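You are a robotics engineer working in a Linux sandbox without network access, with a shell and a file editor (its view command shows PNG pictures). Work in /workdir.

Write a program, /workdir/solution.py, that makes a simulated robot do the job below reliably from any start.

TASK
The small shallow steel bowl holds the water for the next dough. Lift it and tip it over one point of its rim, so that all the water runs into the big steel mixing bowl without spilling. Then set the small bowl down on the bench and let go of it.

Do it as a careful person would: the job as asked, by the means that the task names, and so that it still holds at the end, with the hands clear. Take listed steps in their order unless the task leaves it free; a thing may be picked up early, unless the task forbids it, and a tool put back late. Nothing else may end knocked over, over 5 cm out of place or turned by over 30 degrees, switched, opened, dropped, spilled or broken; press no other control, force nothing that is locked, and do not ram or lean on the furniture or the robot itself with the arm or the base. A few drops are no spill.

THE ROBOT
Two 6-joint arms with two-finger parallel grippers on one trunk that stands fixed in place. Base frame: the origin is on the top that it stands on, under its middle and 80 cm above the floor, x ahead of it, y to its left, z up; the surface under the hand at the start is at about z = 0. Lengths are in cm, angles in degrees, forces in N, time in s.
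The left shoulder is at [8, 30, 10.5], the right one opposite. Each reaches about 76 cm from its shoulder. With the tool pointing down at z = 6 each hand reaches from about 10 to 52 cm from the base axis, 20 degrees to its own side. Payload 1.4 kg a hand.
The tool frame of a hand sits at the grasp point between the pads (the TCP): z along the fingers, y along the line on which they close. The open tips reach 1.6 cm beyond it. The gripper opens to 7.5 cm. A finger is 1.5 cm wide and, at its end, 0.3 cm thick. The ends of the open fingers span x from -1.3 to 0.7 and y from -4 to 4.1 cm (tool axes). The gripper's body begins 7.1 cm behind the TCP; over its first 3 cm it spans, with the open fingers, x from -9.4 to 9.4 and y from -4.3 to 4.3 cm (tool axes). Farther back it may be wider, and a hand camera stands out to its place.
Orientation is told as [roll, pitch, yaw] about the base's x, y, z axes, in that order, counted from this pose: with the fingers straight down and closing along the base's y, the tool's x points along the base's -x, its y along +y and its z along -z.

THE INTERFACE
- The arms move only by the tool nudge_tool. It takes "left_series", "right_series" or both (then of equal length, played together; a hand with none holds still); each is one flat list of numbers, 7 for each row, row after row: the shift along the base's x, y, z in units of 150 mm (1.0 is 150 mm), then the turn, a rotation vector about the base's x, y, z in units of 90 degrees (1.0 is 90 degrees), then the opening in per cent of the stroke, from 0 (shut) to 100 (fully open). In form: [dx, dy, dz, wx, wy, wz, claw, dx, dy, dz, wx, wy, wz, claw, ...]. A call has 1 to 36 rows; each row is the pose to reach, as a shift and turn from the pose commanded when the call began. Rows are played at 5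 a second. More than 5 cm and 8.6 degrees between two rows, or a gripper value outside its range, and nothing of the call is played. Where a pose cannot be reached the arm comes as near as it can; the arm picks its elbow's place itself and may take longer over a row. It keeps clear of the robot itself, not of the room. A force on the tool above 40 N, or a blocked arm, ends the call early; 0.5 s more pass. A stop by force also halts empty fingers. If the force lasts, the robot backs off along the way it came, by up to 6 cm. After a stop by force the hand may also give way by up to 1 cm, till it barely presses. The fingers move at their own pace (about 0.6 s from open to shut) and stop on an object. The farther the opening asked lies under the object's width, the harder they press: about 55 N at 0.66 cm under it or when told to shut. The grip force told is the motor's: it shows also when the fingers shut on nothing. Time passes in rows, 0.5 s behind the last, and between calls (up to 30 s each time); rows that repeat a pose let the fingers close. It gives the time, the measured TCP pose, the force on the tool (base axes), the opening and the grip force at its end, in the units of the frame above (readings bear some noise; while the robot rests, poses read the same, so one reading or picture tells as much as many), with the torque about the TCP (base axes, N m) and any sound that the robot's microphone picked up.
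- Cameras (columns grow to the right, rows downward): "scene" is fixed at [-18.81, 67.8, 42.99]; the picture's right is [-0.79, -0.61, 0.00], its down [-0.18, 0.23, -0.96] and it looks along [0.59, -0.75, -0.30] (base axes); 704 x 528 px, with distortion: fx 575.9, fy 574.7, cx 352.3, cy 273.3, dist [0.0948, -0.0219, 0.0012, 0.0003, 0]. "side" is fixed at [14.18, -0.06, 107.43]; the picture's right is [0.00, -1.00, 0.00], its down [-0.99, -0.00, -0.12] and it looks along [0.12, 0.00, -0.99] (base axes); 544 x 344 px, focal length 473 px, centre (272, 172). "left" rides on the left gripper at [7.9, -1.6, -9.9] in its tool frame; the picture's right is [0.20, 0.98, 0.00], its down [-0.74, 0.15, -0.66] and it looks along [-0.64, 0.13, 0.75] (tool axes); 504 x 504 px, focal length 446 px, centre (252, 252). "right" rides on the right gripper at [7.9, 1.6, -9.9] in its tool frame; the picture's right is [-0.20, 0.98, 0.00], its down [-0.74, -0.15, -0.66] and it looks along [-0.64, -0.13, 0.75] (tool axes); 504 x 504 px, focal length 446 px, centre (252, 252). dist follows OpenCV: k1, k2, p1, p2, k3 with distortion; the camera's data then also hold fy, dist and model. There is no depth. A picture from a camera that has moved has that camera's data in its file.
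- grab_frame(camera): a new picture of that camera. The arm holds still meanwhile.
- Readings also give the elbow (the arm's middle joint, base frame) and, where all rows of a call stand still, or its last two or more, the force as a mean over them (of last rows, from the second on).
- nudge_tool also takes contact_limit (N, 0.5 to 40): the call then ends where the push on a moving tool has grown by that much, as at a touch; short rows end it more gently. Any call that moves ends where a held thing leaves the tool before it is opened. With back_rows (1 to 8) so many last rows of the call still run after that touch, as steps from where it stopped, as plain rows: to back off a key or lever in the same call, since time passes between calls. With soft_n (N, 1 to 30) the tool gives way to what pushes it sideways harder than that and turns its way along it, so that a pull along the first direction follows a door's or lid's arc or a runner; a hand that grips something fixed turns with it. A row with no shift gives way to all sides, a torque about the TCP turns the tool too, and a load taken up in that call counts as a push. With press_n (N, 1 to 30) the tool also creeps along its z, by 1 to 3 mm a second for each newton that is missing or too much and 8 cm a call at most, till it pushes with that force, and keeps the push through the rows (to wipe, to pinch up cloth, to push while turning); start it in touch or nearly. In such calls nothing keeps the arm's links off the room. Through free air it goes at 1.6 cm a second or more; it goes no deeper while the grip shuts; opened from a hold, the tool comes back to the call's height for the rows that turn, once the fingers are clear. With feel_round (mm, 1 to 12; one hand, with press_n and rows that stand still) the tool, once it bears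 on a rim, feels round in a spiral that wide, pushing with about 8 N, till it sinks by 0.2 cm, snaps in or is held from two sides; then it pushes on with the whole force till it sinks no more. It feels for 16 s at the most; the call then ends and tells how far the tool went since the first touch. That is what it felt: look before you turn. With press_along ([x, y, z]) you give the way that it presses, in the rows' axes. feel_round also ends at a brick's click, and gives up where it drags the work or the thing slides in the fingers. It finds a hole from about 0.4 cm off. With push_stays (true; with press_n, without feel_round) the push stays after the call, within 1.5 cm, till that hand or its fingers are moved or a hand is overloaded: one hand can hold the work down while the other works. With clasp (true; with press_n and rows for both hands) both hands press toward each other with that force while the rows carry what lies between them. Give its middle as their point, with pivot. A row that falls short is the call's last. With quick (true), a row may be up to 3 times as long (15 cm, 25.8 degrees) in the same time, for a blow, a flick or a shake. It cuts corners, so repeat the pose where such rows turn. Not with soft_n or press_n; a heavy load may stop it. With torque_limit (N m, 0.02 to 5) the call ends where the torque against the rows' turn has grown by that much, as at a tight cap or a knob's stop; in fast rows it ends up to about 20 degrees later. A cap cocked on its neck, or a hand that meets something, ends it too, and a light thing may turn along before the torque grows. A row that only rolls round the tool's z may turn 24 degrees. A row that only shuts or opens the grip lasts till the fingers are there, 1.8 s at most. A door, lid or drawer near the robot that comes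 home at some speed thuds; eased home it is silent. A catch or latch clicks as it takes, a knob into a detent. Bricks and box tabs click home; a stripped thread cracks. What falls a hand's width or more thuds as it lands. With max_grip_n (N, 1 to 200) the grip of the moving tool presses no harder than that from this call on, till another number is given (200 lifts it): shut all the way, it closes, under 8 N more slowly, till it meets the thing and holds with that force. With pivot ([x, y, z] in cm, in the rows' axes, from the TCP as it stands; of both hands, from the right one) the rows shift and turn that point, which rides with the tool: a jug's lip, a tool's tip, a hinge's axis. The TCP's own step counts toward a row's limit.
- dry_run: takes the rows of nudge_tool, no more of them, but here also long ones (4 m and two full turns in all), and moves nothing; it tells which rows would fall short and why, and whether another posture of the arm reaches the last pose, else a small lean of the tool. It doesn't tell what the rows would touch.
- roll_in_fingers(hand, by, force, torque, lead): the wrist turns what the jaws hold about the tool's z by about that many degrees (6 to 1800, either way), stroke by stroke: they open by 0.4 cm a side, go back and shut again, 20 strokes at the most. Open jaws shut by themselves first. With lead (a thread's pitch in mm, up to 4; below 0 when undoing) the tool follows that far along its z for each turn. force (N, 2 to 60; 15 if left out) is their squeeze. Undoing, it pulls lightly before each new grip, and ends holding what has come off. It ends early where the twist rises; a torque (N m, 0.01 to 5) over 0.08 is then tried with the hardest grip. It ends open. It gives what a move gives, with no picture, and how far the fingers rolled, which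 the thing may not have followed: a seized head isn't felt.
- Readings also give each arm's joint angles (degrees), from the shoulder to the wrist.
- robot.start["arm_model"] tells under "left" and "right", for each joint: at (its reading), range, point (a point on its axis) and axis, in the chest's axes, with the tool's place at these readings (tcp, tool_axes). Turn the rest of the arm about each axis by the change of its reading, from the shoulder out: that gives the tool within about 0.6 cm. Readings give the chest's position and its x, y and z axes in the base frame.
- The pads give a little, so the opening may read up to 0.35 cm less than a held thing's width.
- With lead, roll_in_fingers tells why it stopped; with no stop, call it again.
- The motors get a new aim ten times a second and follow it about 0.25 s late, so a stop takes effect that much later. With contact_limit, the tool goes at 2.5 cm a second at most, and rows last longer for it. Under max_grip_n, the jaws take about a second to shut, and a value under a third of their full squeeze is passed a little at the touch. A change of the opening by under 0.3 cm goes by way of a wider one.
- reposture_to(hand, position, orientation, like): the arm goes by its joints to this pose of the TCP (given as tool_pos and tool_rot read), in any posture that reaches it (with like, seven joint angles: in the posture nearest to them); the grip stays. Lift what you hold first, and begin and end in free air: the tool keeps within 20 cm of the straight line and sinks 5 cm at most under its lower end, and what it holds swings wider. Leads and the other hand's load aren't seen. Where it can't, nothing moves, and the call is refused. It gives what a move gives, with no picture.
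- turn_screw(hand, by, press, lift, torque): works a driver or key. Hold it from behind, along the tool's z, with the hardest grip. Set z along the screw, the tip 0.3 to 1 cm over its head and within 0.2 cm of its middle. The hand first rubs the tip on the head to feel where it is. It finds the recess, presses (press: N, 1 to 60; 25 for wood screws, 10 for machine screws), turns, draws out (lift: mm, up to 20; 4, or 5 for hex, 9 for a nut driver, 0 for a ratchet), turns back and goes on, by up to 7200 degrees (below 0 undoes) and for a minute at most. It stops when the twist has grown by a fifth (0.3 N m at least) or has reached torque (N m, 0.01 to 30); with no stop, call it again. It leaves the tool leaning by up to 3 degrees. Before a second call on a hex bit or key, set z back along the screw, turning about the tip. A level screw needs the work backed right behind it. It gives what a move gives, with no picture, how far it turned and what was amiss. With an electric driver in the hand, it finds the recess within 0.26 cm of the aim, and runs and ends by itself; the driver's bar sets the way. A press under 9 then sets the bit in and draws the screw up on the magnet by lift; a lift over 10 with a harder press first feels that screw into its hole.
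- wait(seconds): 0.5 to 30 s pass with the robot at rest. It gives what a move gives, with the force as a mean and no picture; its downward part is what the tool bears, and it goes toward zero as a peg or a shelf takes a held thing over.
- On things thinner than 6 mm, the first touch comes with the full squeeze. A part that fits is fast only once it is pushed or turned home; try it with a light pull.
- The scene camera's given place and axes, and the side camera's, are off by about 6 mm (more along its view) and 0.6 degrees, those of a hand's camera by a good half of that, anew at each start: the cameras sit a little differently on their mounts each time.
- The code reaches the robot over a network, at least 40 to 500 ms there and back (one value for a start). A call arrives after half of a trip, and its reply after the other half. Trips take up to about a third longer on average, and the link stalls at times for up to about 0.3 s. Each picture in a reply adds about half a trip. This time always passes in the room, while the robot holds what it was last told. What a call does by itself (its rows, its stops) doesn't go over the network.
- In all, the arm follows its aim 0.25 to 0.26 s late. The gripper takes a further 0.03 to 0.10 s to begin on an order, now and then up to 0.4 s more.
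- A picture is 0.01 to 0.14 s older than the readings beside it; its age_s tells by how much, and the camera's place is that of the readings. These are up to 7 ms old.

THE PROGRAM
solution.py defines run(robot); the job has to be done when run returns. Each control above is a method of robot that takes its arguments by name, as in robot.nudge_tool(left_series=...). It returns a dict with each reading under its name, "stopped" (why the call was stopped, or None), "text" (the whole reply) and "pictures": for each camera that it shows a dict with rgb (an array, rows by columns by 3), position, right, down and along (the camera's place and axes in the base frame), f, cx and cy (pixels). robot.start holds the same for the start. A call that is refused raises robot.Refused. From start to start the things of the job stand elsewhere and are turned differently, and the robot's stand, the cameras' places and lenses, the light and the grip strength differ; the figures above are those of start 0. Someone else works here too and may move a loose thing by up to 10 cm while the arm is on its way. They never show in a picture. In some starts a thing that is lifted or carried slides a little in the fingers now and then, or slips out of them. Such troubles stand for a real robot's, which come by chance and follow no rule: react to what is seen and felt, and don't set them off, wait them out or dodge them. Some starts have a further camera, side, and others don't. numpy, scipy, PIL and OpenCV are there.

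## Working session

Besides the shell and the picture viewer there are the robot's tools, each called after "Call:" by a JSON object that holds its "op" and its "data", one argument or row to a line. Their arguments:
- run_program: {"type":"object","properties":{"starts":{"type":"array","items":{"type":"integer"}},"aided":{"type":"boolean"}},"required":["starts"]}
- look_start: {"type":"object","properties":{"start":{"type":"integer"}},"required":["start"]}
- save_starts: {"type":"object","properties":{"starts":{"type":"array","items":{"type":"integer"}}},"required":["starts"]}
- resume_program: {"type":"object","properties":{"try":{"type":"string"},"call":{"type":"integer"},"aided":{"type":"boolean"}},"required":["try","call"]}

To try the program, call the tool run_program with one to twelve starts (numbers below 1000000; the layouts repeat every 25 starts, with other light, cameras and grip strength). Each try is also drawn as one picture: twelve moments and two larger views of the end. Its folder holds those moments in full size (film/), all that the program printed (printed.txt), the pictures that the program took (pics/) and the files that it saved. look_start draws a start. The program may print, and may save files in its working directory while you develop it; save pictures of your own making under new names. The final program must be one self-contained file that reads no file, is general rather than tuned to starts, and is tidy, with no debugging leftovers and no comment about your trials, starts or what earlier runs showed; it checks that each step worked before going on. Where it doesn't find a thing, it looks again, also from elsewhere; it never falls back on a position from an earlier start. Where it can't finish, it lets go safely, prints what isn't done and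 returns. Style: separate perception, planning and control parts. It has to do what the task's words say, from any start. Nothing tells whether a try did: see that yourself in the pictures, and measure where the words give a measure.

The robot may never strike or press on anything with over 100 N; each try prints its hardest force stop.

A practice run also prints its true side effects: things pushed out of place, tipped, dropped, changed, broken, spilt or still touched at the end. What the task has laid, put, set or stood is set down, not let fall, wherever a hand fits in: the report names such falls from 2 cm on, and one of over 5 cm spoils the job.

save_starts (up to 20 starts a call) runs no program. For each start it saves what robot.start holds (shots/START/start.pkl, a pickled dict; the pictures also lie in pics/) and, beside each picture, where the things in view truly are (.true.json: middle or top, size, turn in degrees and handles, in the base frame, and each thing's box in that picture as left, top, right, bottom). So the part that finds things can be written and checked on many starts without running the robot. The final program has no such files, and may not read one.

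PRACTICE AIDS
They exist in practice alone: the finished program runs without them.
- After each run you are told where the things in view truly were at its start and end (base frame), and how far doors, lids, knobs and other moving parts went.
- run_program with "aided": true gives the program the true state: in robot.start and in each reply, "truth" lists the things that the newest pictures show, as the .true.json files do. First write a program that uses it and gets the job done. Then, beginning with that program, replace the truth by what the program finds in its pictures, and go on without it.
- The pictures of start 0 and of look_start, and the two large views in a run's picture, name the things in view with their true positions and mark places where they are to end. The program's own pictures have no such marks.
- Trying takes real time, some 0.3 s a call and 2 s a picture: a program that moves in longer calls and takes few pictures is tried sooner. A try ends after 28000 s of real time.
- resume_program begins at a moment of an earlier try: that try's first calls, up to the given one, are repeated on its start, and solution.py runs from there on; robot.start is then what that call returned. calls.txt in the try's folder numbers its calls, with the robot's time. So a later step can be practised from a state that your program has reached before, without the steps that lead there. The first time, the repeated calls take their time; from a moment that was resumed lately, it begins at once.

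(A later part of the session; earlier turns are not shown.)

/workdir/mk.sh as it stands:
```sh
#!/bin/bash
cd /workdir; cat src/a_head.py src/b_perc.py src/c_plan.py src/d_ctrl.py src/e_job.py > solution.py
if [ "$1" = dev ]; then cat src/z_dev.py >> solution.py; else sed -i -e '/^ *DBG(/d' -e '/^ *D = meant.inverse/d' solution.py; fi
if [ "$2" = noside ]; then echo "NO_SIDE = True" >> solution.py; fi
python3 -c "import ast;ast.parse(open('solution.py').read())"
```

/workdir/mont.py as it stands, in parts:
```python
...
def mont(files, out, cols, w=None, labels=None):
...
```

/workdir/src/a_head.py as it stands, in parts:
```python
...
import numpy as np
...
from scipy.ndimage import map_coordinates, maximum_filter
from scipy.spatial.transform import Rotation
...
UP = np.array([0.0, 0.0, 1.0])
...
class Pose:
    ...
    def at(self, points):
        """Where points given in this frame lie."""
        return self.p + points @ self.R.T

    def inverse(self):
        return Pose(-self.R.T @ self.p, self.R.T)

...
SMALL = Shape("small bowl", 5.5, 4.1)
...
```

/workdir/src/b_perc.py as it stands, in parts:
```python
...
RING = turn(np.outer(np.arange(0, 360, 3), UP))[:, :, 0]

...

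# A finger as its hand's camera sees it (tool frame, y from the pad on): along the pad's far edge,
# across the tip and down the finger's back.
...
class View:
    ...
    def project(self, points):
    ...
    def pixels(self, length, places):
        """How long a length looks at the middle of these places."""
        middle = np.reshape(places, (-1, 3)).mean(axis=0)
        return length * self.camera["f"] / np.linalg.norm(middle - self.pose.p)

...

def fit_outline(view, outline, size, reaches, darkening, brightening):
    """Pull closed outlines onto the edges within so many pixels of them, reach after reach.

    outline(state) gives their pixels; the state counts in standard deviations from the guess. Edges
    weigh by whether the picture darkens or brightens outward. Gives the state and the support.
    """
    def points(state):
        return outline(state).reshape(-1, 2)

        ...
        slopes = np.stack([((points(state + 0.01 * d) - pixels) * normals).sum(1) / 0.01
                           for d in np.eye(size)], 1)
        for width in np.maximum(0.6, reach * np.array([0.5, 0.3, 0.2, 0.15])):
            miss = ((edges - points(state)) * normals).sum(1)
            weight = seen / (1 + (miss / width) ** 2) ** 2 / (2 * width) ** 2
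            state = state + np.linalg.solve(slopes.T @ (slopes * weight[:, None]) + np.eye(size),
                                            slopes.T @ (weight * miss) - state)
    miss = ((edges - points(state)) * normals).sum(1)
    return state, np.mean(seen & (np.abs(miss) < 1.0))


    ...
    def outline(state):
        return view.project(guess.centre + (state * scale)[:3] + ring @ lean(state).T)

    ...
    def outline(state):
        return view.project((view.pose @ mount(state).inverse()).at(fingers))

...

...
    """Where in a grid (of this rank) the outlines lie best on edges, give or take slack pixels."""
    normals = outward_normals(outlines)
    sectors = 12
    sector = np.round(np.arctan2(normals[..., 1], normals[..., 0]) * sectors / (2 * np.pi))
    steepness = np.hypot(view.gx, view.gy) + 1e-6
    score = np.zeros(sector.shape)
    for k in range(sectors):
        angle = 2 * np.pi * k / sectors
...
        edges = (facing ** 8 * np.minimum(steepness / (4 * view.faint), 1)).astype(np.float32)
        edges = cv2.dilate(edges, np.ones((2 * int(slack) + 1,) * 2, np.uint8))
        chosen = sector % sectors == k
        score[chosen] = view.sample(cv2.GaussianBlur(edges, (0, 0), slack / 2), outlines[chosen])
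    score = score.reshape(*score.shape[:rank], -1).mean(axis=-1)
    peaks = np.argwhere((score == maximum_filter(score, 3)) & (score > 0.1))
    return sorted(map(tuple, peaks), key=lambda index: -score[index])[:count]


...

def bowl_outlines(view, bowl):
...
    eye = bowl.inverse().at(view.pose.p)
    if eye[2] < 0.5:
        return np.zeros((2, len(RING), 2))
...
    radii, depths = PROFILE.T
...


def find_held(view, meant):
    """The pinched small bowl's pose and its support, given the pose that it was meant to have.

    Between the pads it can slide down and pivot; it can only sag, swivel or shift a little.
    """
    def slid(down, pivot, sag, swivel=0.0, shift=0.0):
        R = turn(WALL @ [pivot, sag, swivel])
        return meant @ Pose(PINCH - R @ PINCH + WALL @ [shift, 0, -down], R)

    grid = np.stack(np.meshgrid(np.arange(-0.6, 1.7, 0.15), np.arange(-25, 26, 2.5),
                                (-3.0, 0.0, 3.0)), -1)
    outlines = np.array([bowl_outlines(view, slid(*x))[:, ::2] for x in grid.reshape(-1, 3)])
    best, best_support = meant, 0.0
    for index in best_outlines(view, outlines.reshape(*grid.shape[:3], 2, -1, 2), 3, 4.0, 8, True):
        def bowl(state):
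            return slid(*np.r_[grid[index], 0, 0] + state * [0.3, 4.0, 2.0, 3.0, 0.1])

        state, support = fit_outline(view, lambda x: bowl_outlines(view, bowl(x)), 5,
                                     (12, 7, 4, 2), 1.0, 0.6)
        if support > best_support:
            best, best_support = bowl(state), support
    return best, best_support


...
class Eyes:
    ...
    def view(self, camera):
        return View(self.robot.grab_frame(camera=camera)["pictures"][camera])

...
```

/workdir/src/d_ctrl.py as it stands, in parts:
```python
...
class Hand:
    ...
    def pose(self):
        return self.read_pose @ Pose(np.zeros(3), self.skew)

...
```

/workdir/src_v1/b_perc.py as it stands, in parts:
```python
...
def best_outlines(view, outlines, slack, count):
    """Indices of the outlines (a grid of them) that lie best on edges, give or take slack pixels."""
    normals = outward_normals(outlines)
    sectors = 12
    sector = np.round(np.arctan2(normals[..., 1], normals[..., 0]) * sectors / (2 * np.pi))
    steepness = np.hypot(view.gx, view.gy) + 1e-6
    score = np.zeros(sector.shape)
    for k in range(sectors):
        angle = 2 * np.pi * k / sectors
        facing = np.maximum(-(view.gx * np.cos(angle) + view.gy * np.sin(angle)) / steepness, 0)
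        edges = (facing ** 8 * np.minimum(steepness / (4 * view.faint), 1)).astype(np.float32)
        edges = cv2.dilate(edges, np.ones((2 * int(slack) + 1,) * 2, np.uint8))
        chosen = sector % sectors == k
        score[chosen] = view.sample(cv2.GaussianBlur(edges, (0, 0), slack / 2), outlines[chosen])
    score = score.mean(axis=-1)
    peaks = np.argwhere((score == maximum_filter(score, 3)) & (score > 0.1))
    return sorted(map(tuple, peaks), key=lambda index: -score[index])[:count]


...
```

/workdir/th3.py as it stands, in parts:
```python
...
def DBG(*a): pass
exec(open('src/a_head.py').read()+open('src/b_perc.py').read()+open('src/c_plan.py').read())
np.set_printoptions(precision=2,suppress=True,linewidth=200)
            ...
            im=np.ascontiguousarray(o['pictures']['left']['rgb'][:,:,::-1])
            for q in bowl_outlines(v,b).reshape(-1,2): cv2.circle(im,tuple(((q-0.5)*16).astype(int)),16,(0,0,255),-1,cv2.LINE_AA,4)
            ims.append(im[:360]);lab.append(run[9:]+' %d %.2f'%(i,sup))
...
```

View /workdir/v/a.png

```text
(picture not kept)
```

```bash
cd /workdir && python3 - <<'EOF'
s=open('src/b_perc.py').read()
old=s[s.index('def bowl_outlines'):s.index('def find_held')]
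new='''def bowl_outlines(view, bowl):
    """The small bowl's rim and its belly's silhouette, in pixels. Seen from below it has none."""
    eye = bowl.inverse().at(view.pose.p)
    if eye[2] < 0.5:
        return np.zeros((2, len(RING), 2))
    spread = np.tan(np.pi * np.linspace(-0.5, 0.5, len(RING), endpoint=False))
    angles = np.arctan2(eye[1], eye[0]) + np.stack([2 * np.arctan(0.6 * spread),
                                                    0.8 * np.arctan(spread)])
    rim, belly = np.stack([np.cos(angles), np.sin(angles), 0 * angles], -1)
    radii, depths = PROFILE.T
    grazed = np.argmin(((belly @ eye)[:, None] - radii) / (eye[2] + depths), axis=1)
    belly = radii[grazed, None] * belly - depths[grazed, None] * UP
    return view.project(bowl.at(np.stack([SMALL.radius * rim, belly])))


'''
s=s.replace(old,new)
old=s[s.index('# The outside of the small bowl'):s.index("# A finger as its hand's camera")]
new='''# The outside of the small bowl, as a Bezier curve of radii and depths under the rim.
PROFILE = BPoly([[(5.5, 0.0)], [(4.96, 1.68)], [(4.85, 2.8)], [(2.63, 3.75)]], [0, 39])(range(40))

'''
s=s.replace(old,new)
s=s.replace("def best_outlines(view, outlines, rank, slack, count):","def best_outlines(view, outlines, rank, slack, count, backlit=False):")
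s=s.replace('''        facing = np.maximum(-(view.gx * np.cos(angle) + view.gy * np.sin(angle)) / steepness, 0)
''','''        facing = -(view.gx * np.cos(angle) + view.gy * np.sin(angle)) / steepness
        facing = np.maximum(facing, -0.95 * backlit * facing)
''')
s=s.replace("3, 4.0, 8):","3, 4.0, 8, True):")
open('src/b_perc.py','w').write(s)
s=open('src/a_head.py').read()
s=s.replace("from scipy.ndimage","from scipy.interpolate import BPoly\nfrom scipy.ndimage")
open('src/a_head.py','w').write(s)
s=open('th3.py').read()
s=s.replace("for q in v.project(b.at(5.5*RING)):","for q in bowl_outlines(v,b).reshape(-1,2):").replace("mont(ims,'v/a.png',4,labels=lab)","mont(ims,'v/a.png',5,380,labels=lab)")
open('th3.py','w').write(s)
EOF
python3 th3.py runs/008_start0 runs/008_start7 runs/008_start4
```

```text
008_start0 15 0.45 shift [0.12 0.   0.06] rot [-0.86  0.    0.14] | [([25.2, 23.2, 5.3], 1)] gap 0.41 0.47
008_start0 17 0.4 shift [ 0.1   0.   -0.01] rot [-0.44 -0.5  -1.9 ] | [([30.0, 21.9, 19.0], 1)] gap 0.41 0.46
008_start0 20 0.42 shift [ 0.11 -0.    0.05] rot [-0.84 -0.03  0.06] | [([25.2, 22.8, 7.6], 3)] gap 0.41 0.45
008_start0 36 0.43 shift [0.12 0.   0.03] rot [-1.44 -0.01  0.15] | [([25.3, 23.5, 5.3], 1)] gap 0.41 0.39
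008_start0 38 0.42 shift [ 0.08  0.   -0.  ] rot [-2.9   0.06  2.18] | [([30.0, 22.3, 18.9], 1)] gap 0.41 0.41
008_start0 41 0.5 shift [-0.07 -0.   -0.12] rot [-0.34  0.02 -2.35] | [([32.0, -8.8, 18.6], 2)] gap 0.41 0.45
008_start0 45 0.38 shift [ 0.04 -0.    0.01] rot [-2.31  0.2   1.84] | [([36.6, -6.1, 20.6], 95)] gap 0.39 0.46
008_start0 47 0.45 shift [-0.05  0.   -0.13] rot [-0.27  0.19 -2.41] | [([31.9, -8.7, 18.5], 1)] gap 0.39 0.44
008_start0 51 0.42 shift [ 0.12 -0.    0.04] rot [-1.41 -0.11  0.33] | [([25.1, 23.8, 5.6], 0)] gap 0.39 0.4
008_start7 15 0.47 shift [ 0.08 -0.    0.14] rot [-0.73  1.56 -0.01] | [([21.7, 24.7, 5.6], 1)] gap 0.39 0.43
008_start7 17 0.32 shift [0.03 0.   0.41] rot [-8.23 -4.47 -1.01] | [([30.7, 20.8, 18.4], 0)] gap 0.39 0.44
008_start7 20 0.49 shift [0.07 0.   0.08] rot [ 5.88  0.93 -0.42] | [([21.5, -7.8, 17.2], 5)] gap 0.22 0.45
008_start7 24 0.55 shift [ 0.11 -0.    0.12] rot [ 5.85  0.91 -0.31] | [([26.3, -6.2, 19.2], 100)] gap 0.24 0.44
008_start7 26 0.48 shift [ 0.07  0.   -0.51] rot [ 4.4   0.17 -0.7 ] | [([21.4, -7.2, 17.1], 5)] gap 0.21 0.44
008_start7 30 0.43 shift [ 0.12  0.   -0.28] rot [-4.45 -4.05 -1.7 ] | [([21.7, 25.1, 5.5], 0)] gap 0.21 0.42
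008_start4 15 0.55 shift [0.07 0.   0.1 ] rot [1.74 0.09 1.11] | [([34.9, 25.3, 5.1], 2)] gap 0.46 0.44
008_start4 17 0.46 shift [ 0.07 -0.    0.08] rot [1.83 0.07 1.13] | [([35.1, 25.2, 17.8], 1)] gap 0.46 0.44
008_start4 20 0.43 shift [ 0.09  0.   -0.41] rot [ 0.15 -0.47  0.8 ] | [([32.7, -11.4, 17.2], 2)] gap 0.41 0.45
008_start4 24 0.43 shift [ 0.09  0.   -0.68] rot [-2.73  0.18 -0.54] | [([29.3, -16.3, 17.8], 97)] gap 0.42 0.46
008_start4 26 0.47 shift [ 0.12 -0.   -0.69] rot [-3.28 -0.08  0.3 ] | [([32.3, -11.4, 17.6], 3)] gap 0.42 0.47
008_start4 30 0.54 shift [ 0.1   0.   -0.65] rot [-2.95 -0.36 -0.6 ] | [([34.9, 24.8, 5.7], 0)] gap 0.42 0.46
```

View /workdir/v/a.png

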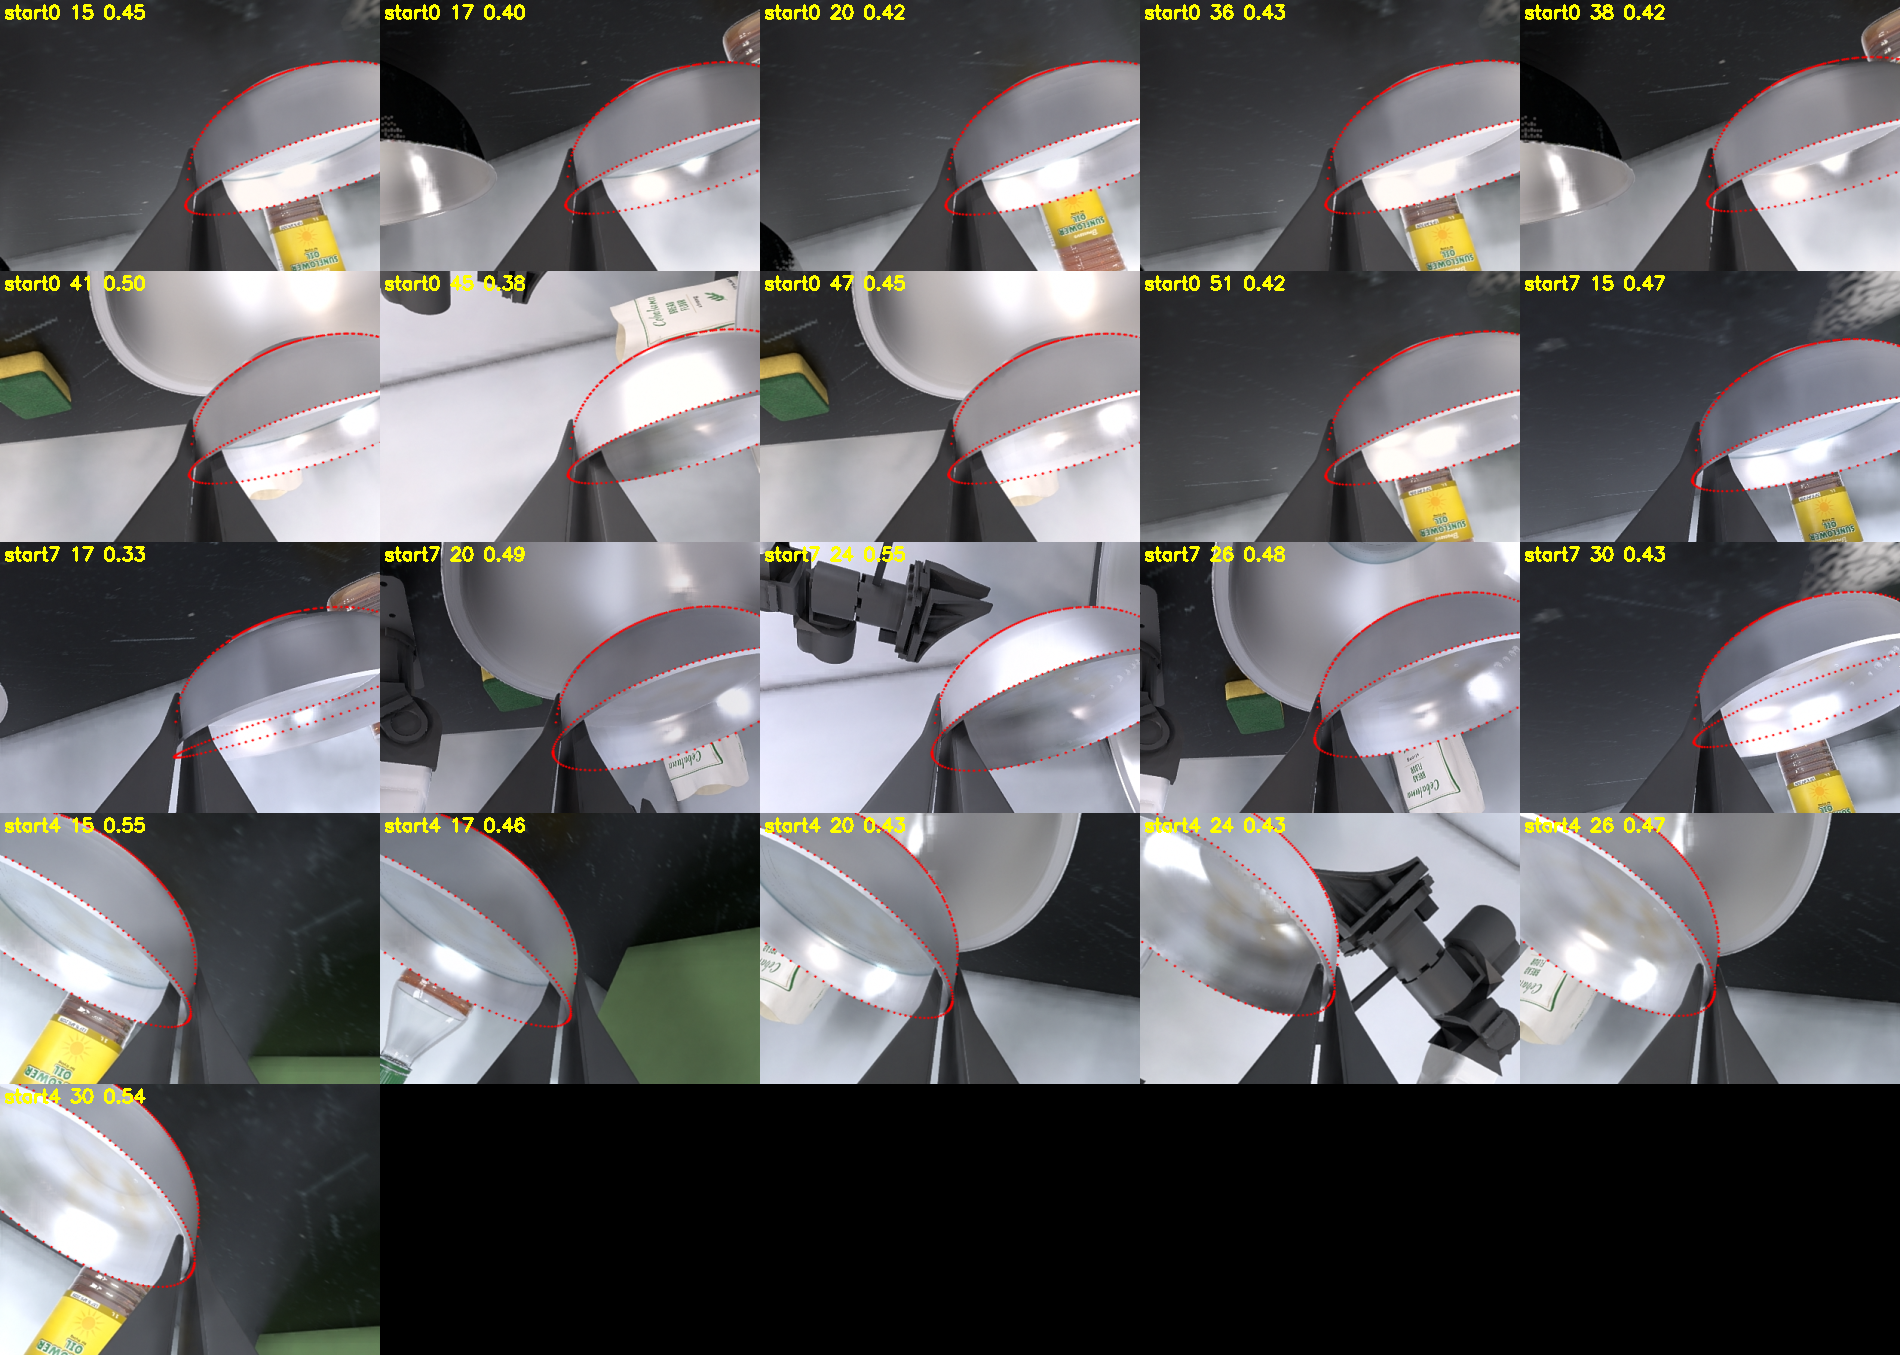

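```bash
cd /workdir && python3 - <<'EOF'
s=open('src/b_perc.py').read()
old=s[s.index('def bowl_outlines'):s.index('def find_held')]
new='''def bowl_outlines(view, bowl):
    """The small bowl's near rim, far rim and belly, in pixels. Seen from below it has none."""
    eye = bowl.inverse().at(view.pose.p)
    if eye[2] < 0.5:
        return np.zeros((*ARCS.shape, 2))
    angles = np.arctan2(eye[1], eye[0]) + ARCS
    near, far, belly = np.stack([np.cos(angles), np.sin(angles), 0 * angles], -1)
    radii, depths = PROFILE.T
    grazed = np.argmin(((belly @ eye)[:, None] - radii) / (eye[2] + depths), axis=1)
    belly = radii[grazed, None] * belly - depths[grazed, None] * UP
    return view.project(bowl.at(np.stack([SMALL.radius * near, SMALL.radius * far, belly])))


'''
s=s.replace(old,new)
s=s.replace('''[0, 39])(range(40))
''','''[0, 39])(range(40))
ARCS = np.radians(np.linspace((-62, 95, -68), (62, 265, 68), 60).T)  # round it, from a camera
''')
s=s.replace('''def fit_outline(''','''def joint_support(hits, rank=0):
    """The share of hits along an outline. Of several outlines, the weakest weighs most."""
    shares = hits.reshape(*hits.shape[:rank], -1, hits.shape[-1]).mean(axis=-1)
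    return np.exp(np.log(shares + 0.1).mean(axis=-1)) - 0.1


def fit_outline(''',1)
s=s.replace("score = score.reshape(*score.shape[:rank], -1).mean(axis=-1)\n","score = joint_support(score, rank)\n")
s=s.replace("    return state, np.mean(seen & (np.abs(miss) < 1.0))\n","    return state, joint_support((seen & (np.abs(miss) < 1.0)).reshape(outline(state).shape[:-1]))\n")
s=s.replace("outlines.reshape(*grid.shape[:3], 2, -1, 2)","outlines.reshape(*grid.shape[:3], 3, -1, 2)")
open('src/b_perc.py','w').write(s)
EOF
python3 th3.py runs/008_start0 runs/008_start7 runs/008_start4; ./mk.sh dev
```

```text
008_start0 15 0.51 shift [ 0.11 -0.    0.05] rot [-0.83  0.02  0.06] | [([25.2, 23.2, 5.3], 1)] gap 0.41 0.4
008_start0 17 0.37 shift [ 0.03 -0.   -0.06] rot [-0.95  0.18 -0.78] | [([30.0, 21.9, 19.0], 1)] gap 0.41 0.39
008_start0 20 0.49 shift [ 0.06 -0.   -0.  ] rot [-0.73  0.16 -0.32] | [([25.2, 22.8, 7.6], 3)] gap 0.41 0.38
008_start0 36 0.48 shift [ 0.11 -0.    0.03] rot [-1.35 -0.05  0.05] | [([25.3, 23.5, 5.3], 1)] gap 0.41 0.38
008_start0 38 0.35 shift [ 0.05 -0.   -0.05] rot [-1.75  0.07 -0.09] | [([30.0, 22.3, 18.9], 1)] gap 0.41 0.45
008_start0 41 0.43 shift [-0.01 -0.    0.1 ] rot [ 0.01 -1.53 -1.39] | [([32.0, -8.8, 18.6], 2)] gap 0.41 0.36
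008_start0 45 0.45 shift [ 0.01 -0.   -0.04] rot [-0.92  0.02 -1.03] | [([36.6, -6.1, 20.6], 95)] gap 0.39 0.4
008_start0 47 0.42 shift [-0.01  0.    0.1 ] rot [ 0.18 -1.43 -1.43] | [([31.9, -8.7, 18.5], 1)] gap 0.39 0.43
008_start0 51 0.48 shift [ 0.1  -0.    0.02] rot [-1.36 -0.06  0.2 ] | [([25.1, 23.8, 5.6], 0)] gap 0.39 0.39
008_start7 15 0.45 shift [-0.06 -0.    0.13] rot [-0.28  0.99 -0.59] | [([21.7, 24.7, 5.6], 1)] gap 0.39 0.38
008_start7 17 0.34 shift [0.05 0.   0.29] rot [-1.22 -0.1   1.25] | [([30.7, 20.8, 18.4], 0)] gap 0.39 0.4
008_start7 20 0.54 shift [ 0.08 -0.    0.1 ] rot [ 6.13  0.65 -0.6 ] | [([21.5, -7.8, 17.2], 5)] gap 0.22 0.4
008_start7 24 0.6 shift [ 0.08 -0.    0.12] rot [ 5.95  0.75 -0.34] | [([26.3, -6.2, 19.2], 100)] gap 0.24 0.39
008_start7 26 0.51 shift [ 0.07 -0.   -0.49] rot [ 4.46 -0.02 -0.7 ] | [([21.4, -7.2, 17.1], 5)] gap 0.21 0.43
008_start7 30 0.61 shift [ 0.08 -0.   -0.49] rot [ 4.34  0.04 -0.47] | [([21.7, 25.1, 5.5], 0)] gap 0.21 0.38
008_start4 15 0.57 shift [0.09 0.   0.12] rot [ 1.69 -0.06  1.16] | [([34.9, 25.3, 5.1], 2)] gap 0.46 0.39
008_start4 17 0.49 shift [ 0.09 -0.    0.11] rot [ 1.74 -0.06  1.09] | [([35.1, 25.2, 17.8], 1)] gap 0.46 0.42
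008_start4 20 0.5 shift [ 0.09  0.   -0.41] rot [ 0.12 -0.48  0.91] | [([32.7, -11.4, 17.2], 2)] gap 0.41 0.42
008_start4 24 0.46 shift [ 0.08  0.   -0.67] rot [-2.77  0.1  -0.61] | [([29.3, -16.3, 17.8], 97)] gap 0.42 0.43
008_start4 26 0.47 shift [ 0.08 -0.   -0.71] rot [-3.4  -0.08  0.33] | [([32.3, -11.4, 17.6], 3)] gap 0.42 0.46
008_start4 30 0.57 shift [ 0.09  0.   -0.66] rot [-2.9  -0.23 -0.68] | [([34.9, 24.8, 5.7], 0)] gap 0.42 0.41
```

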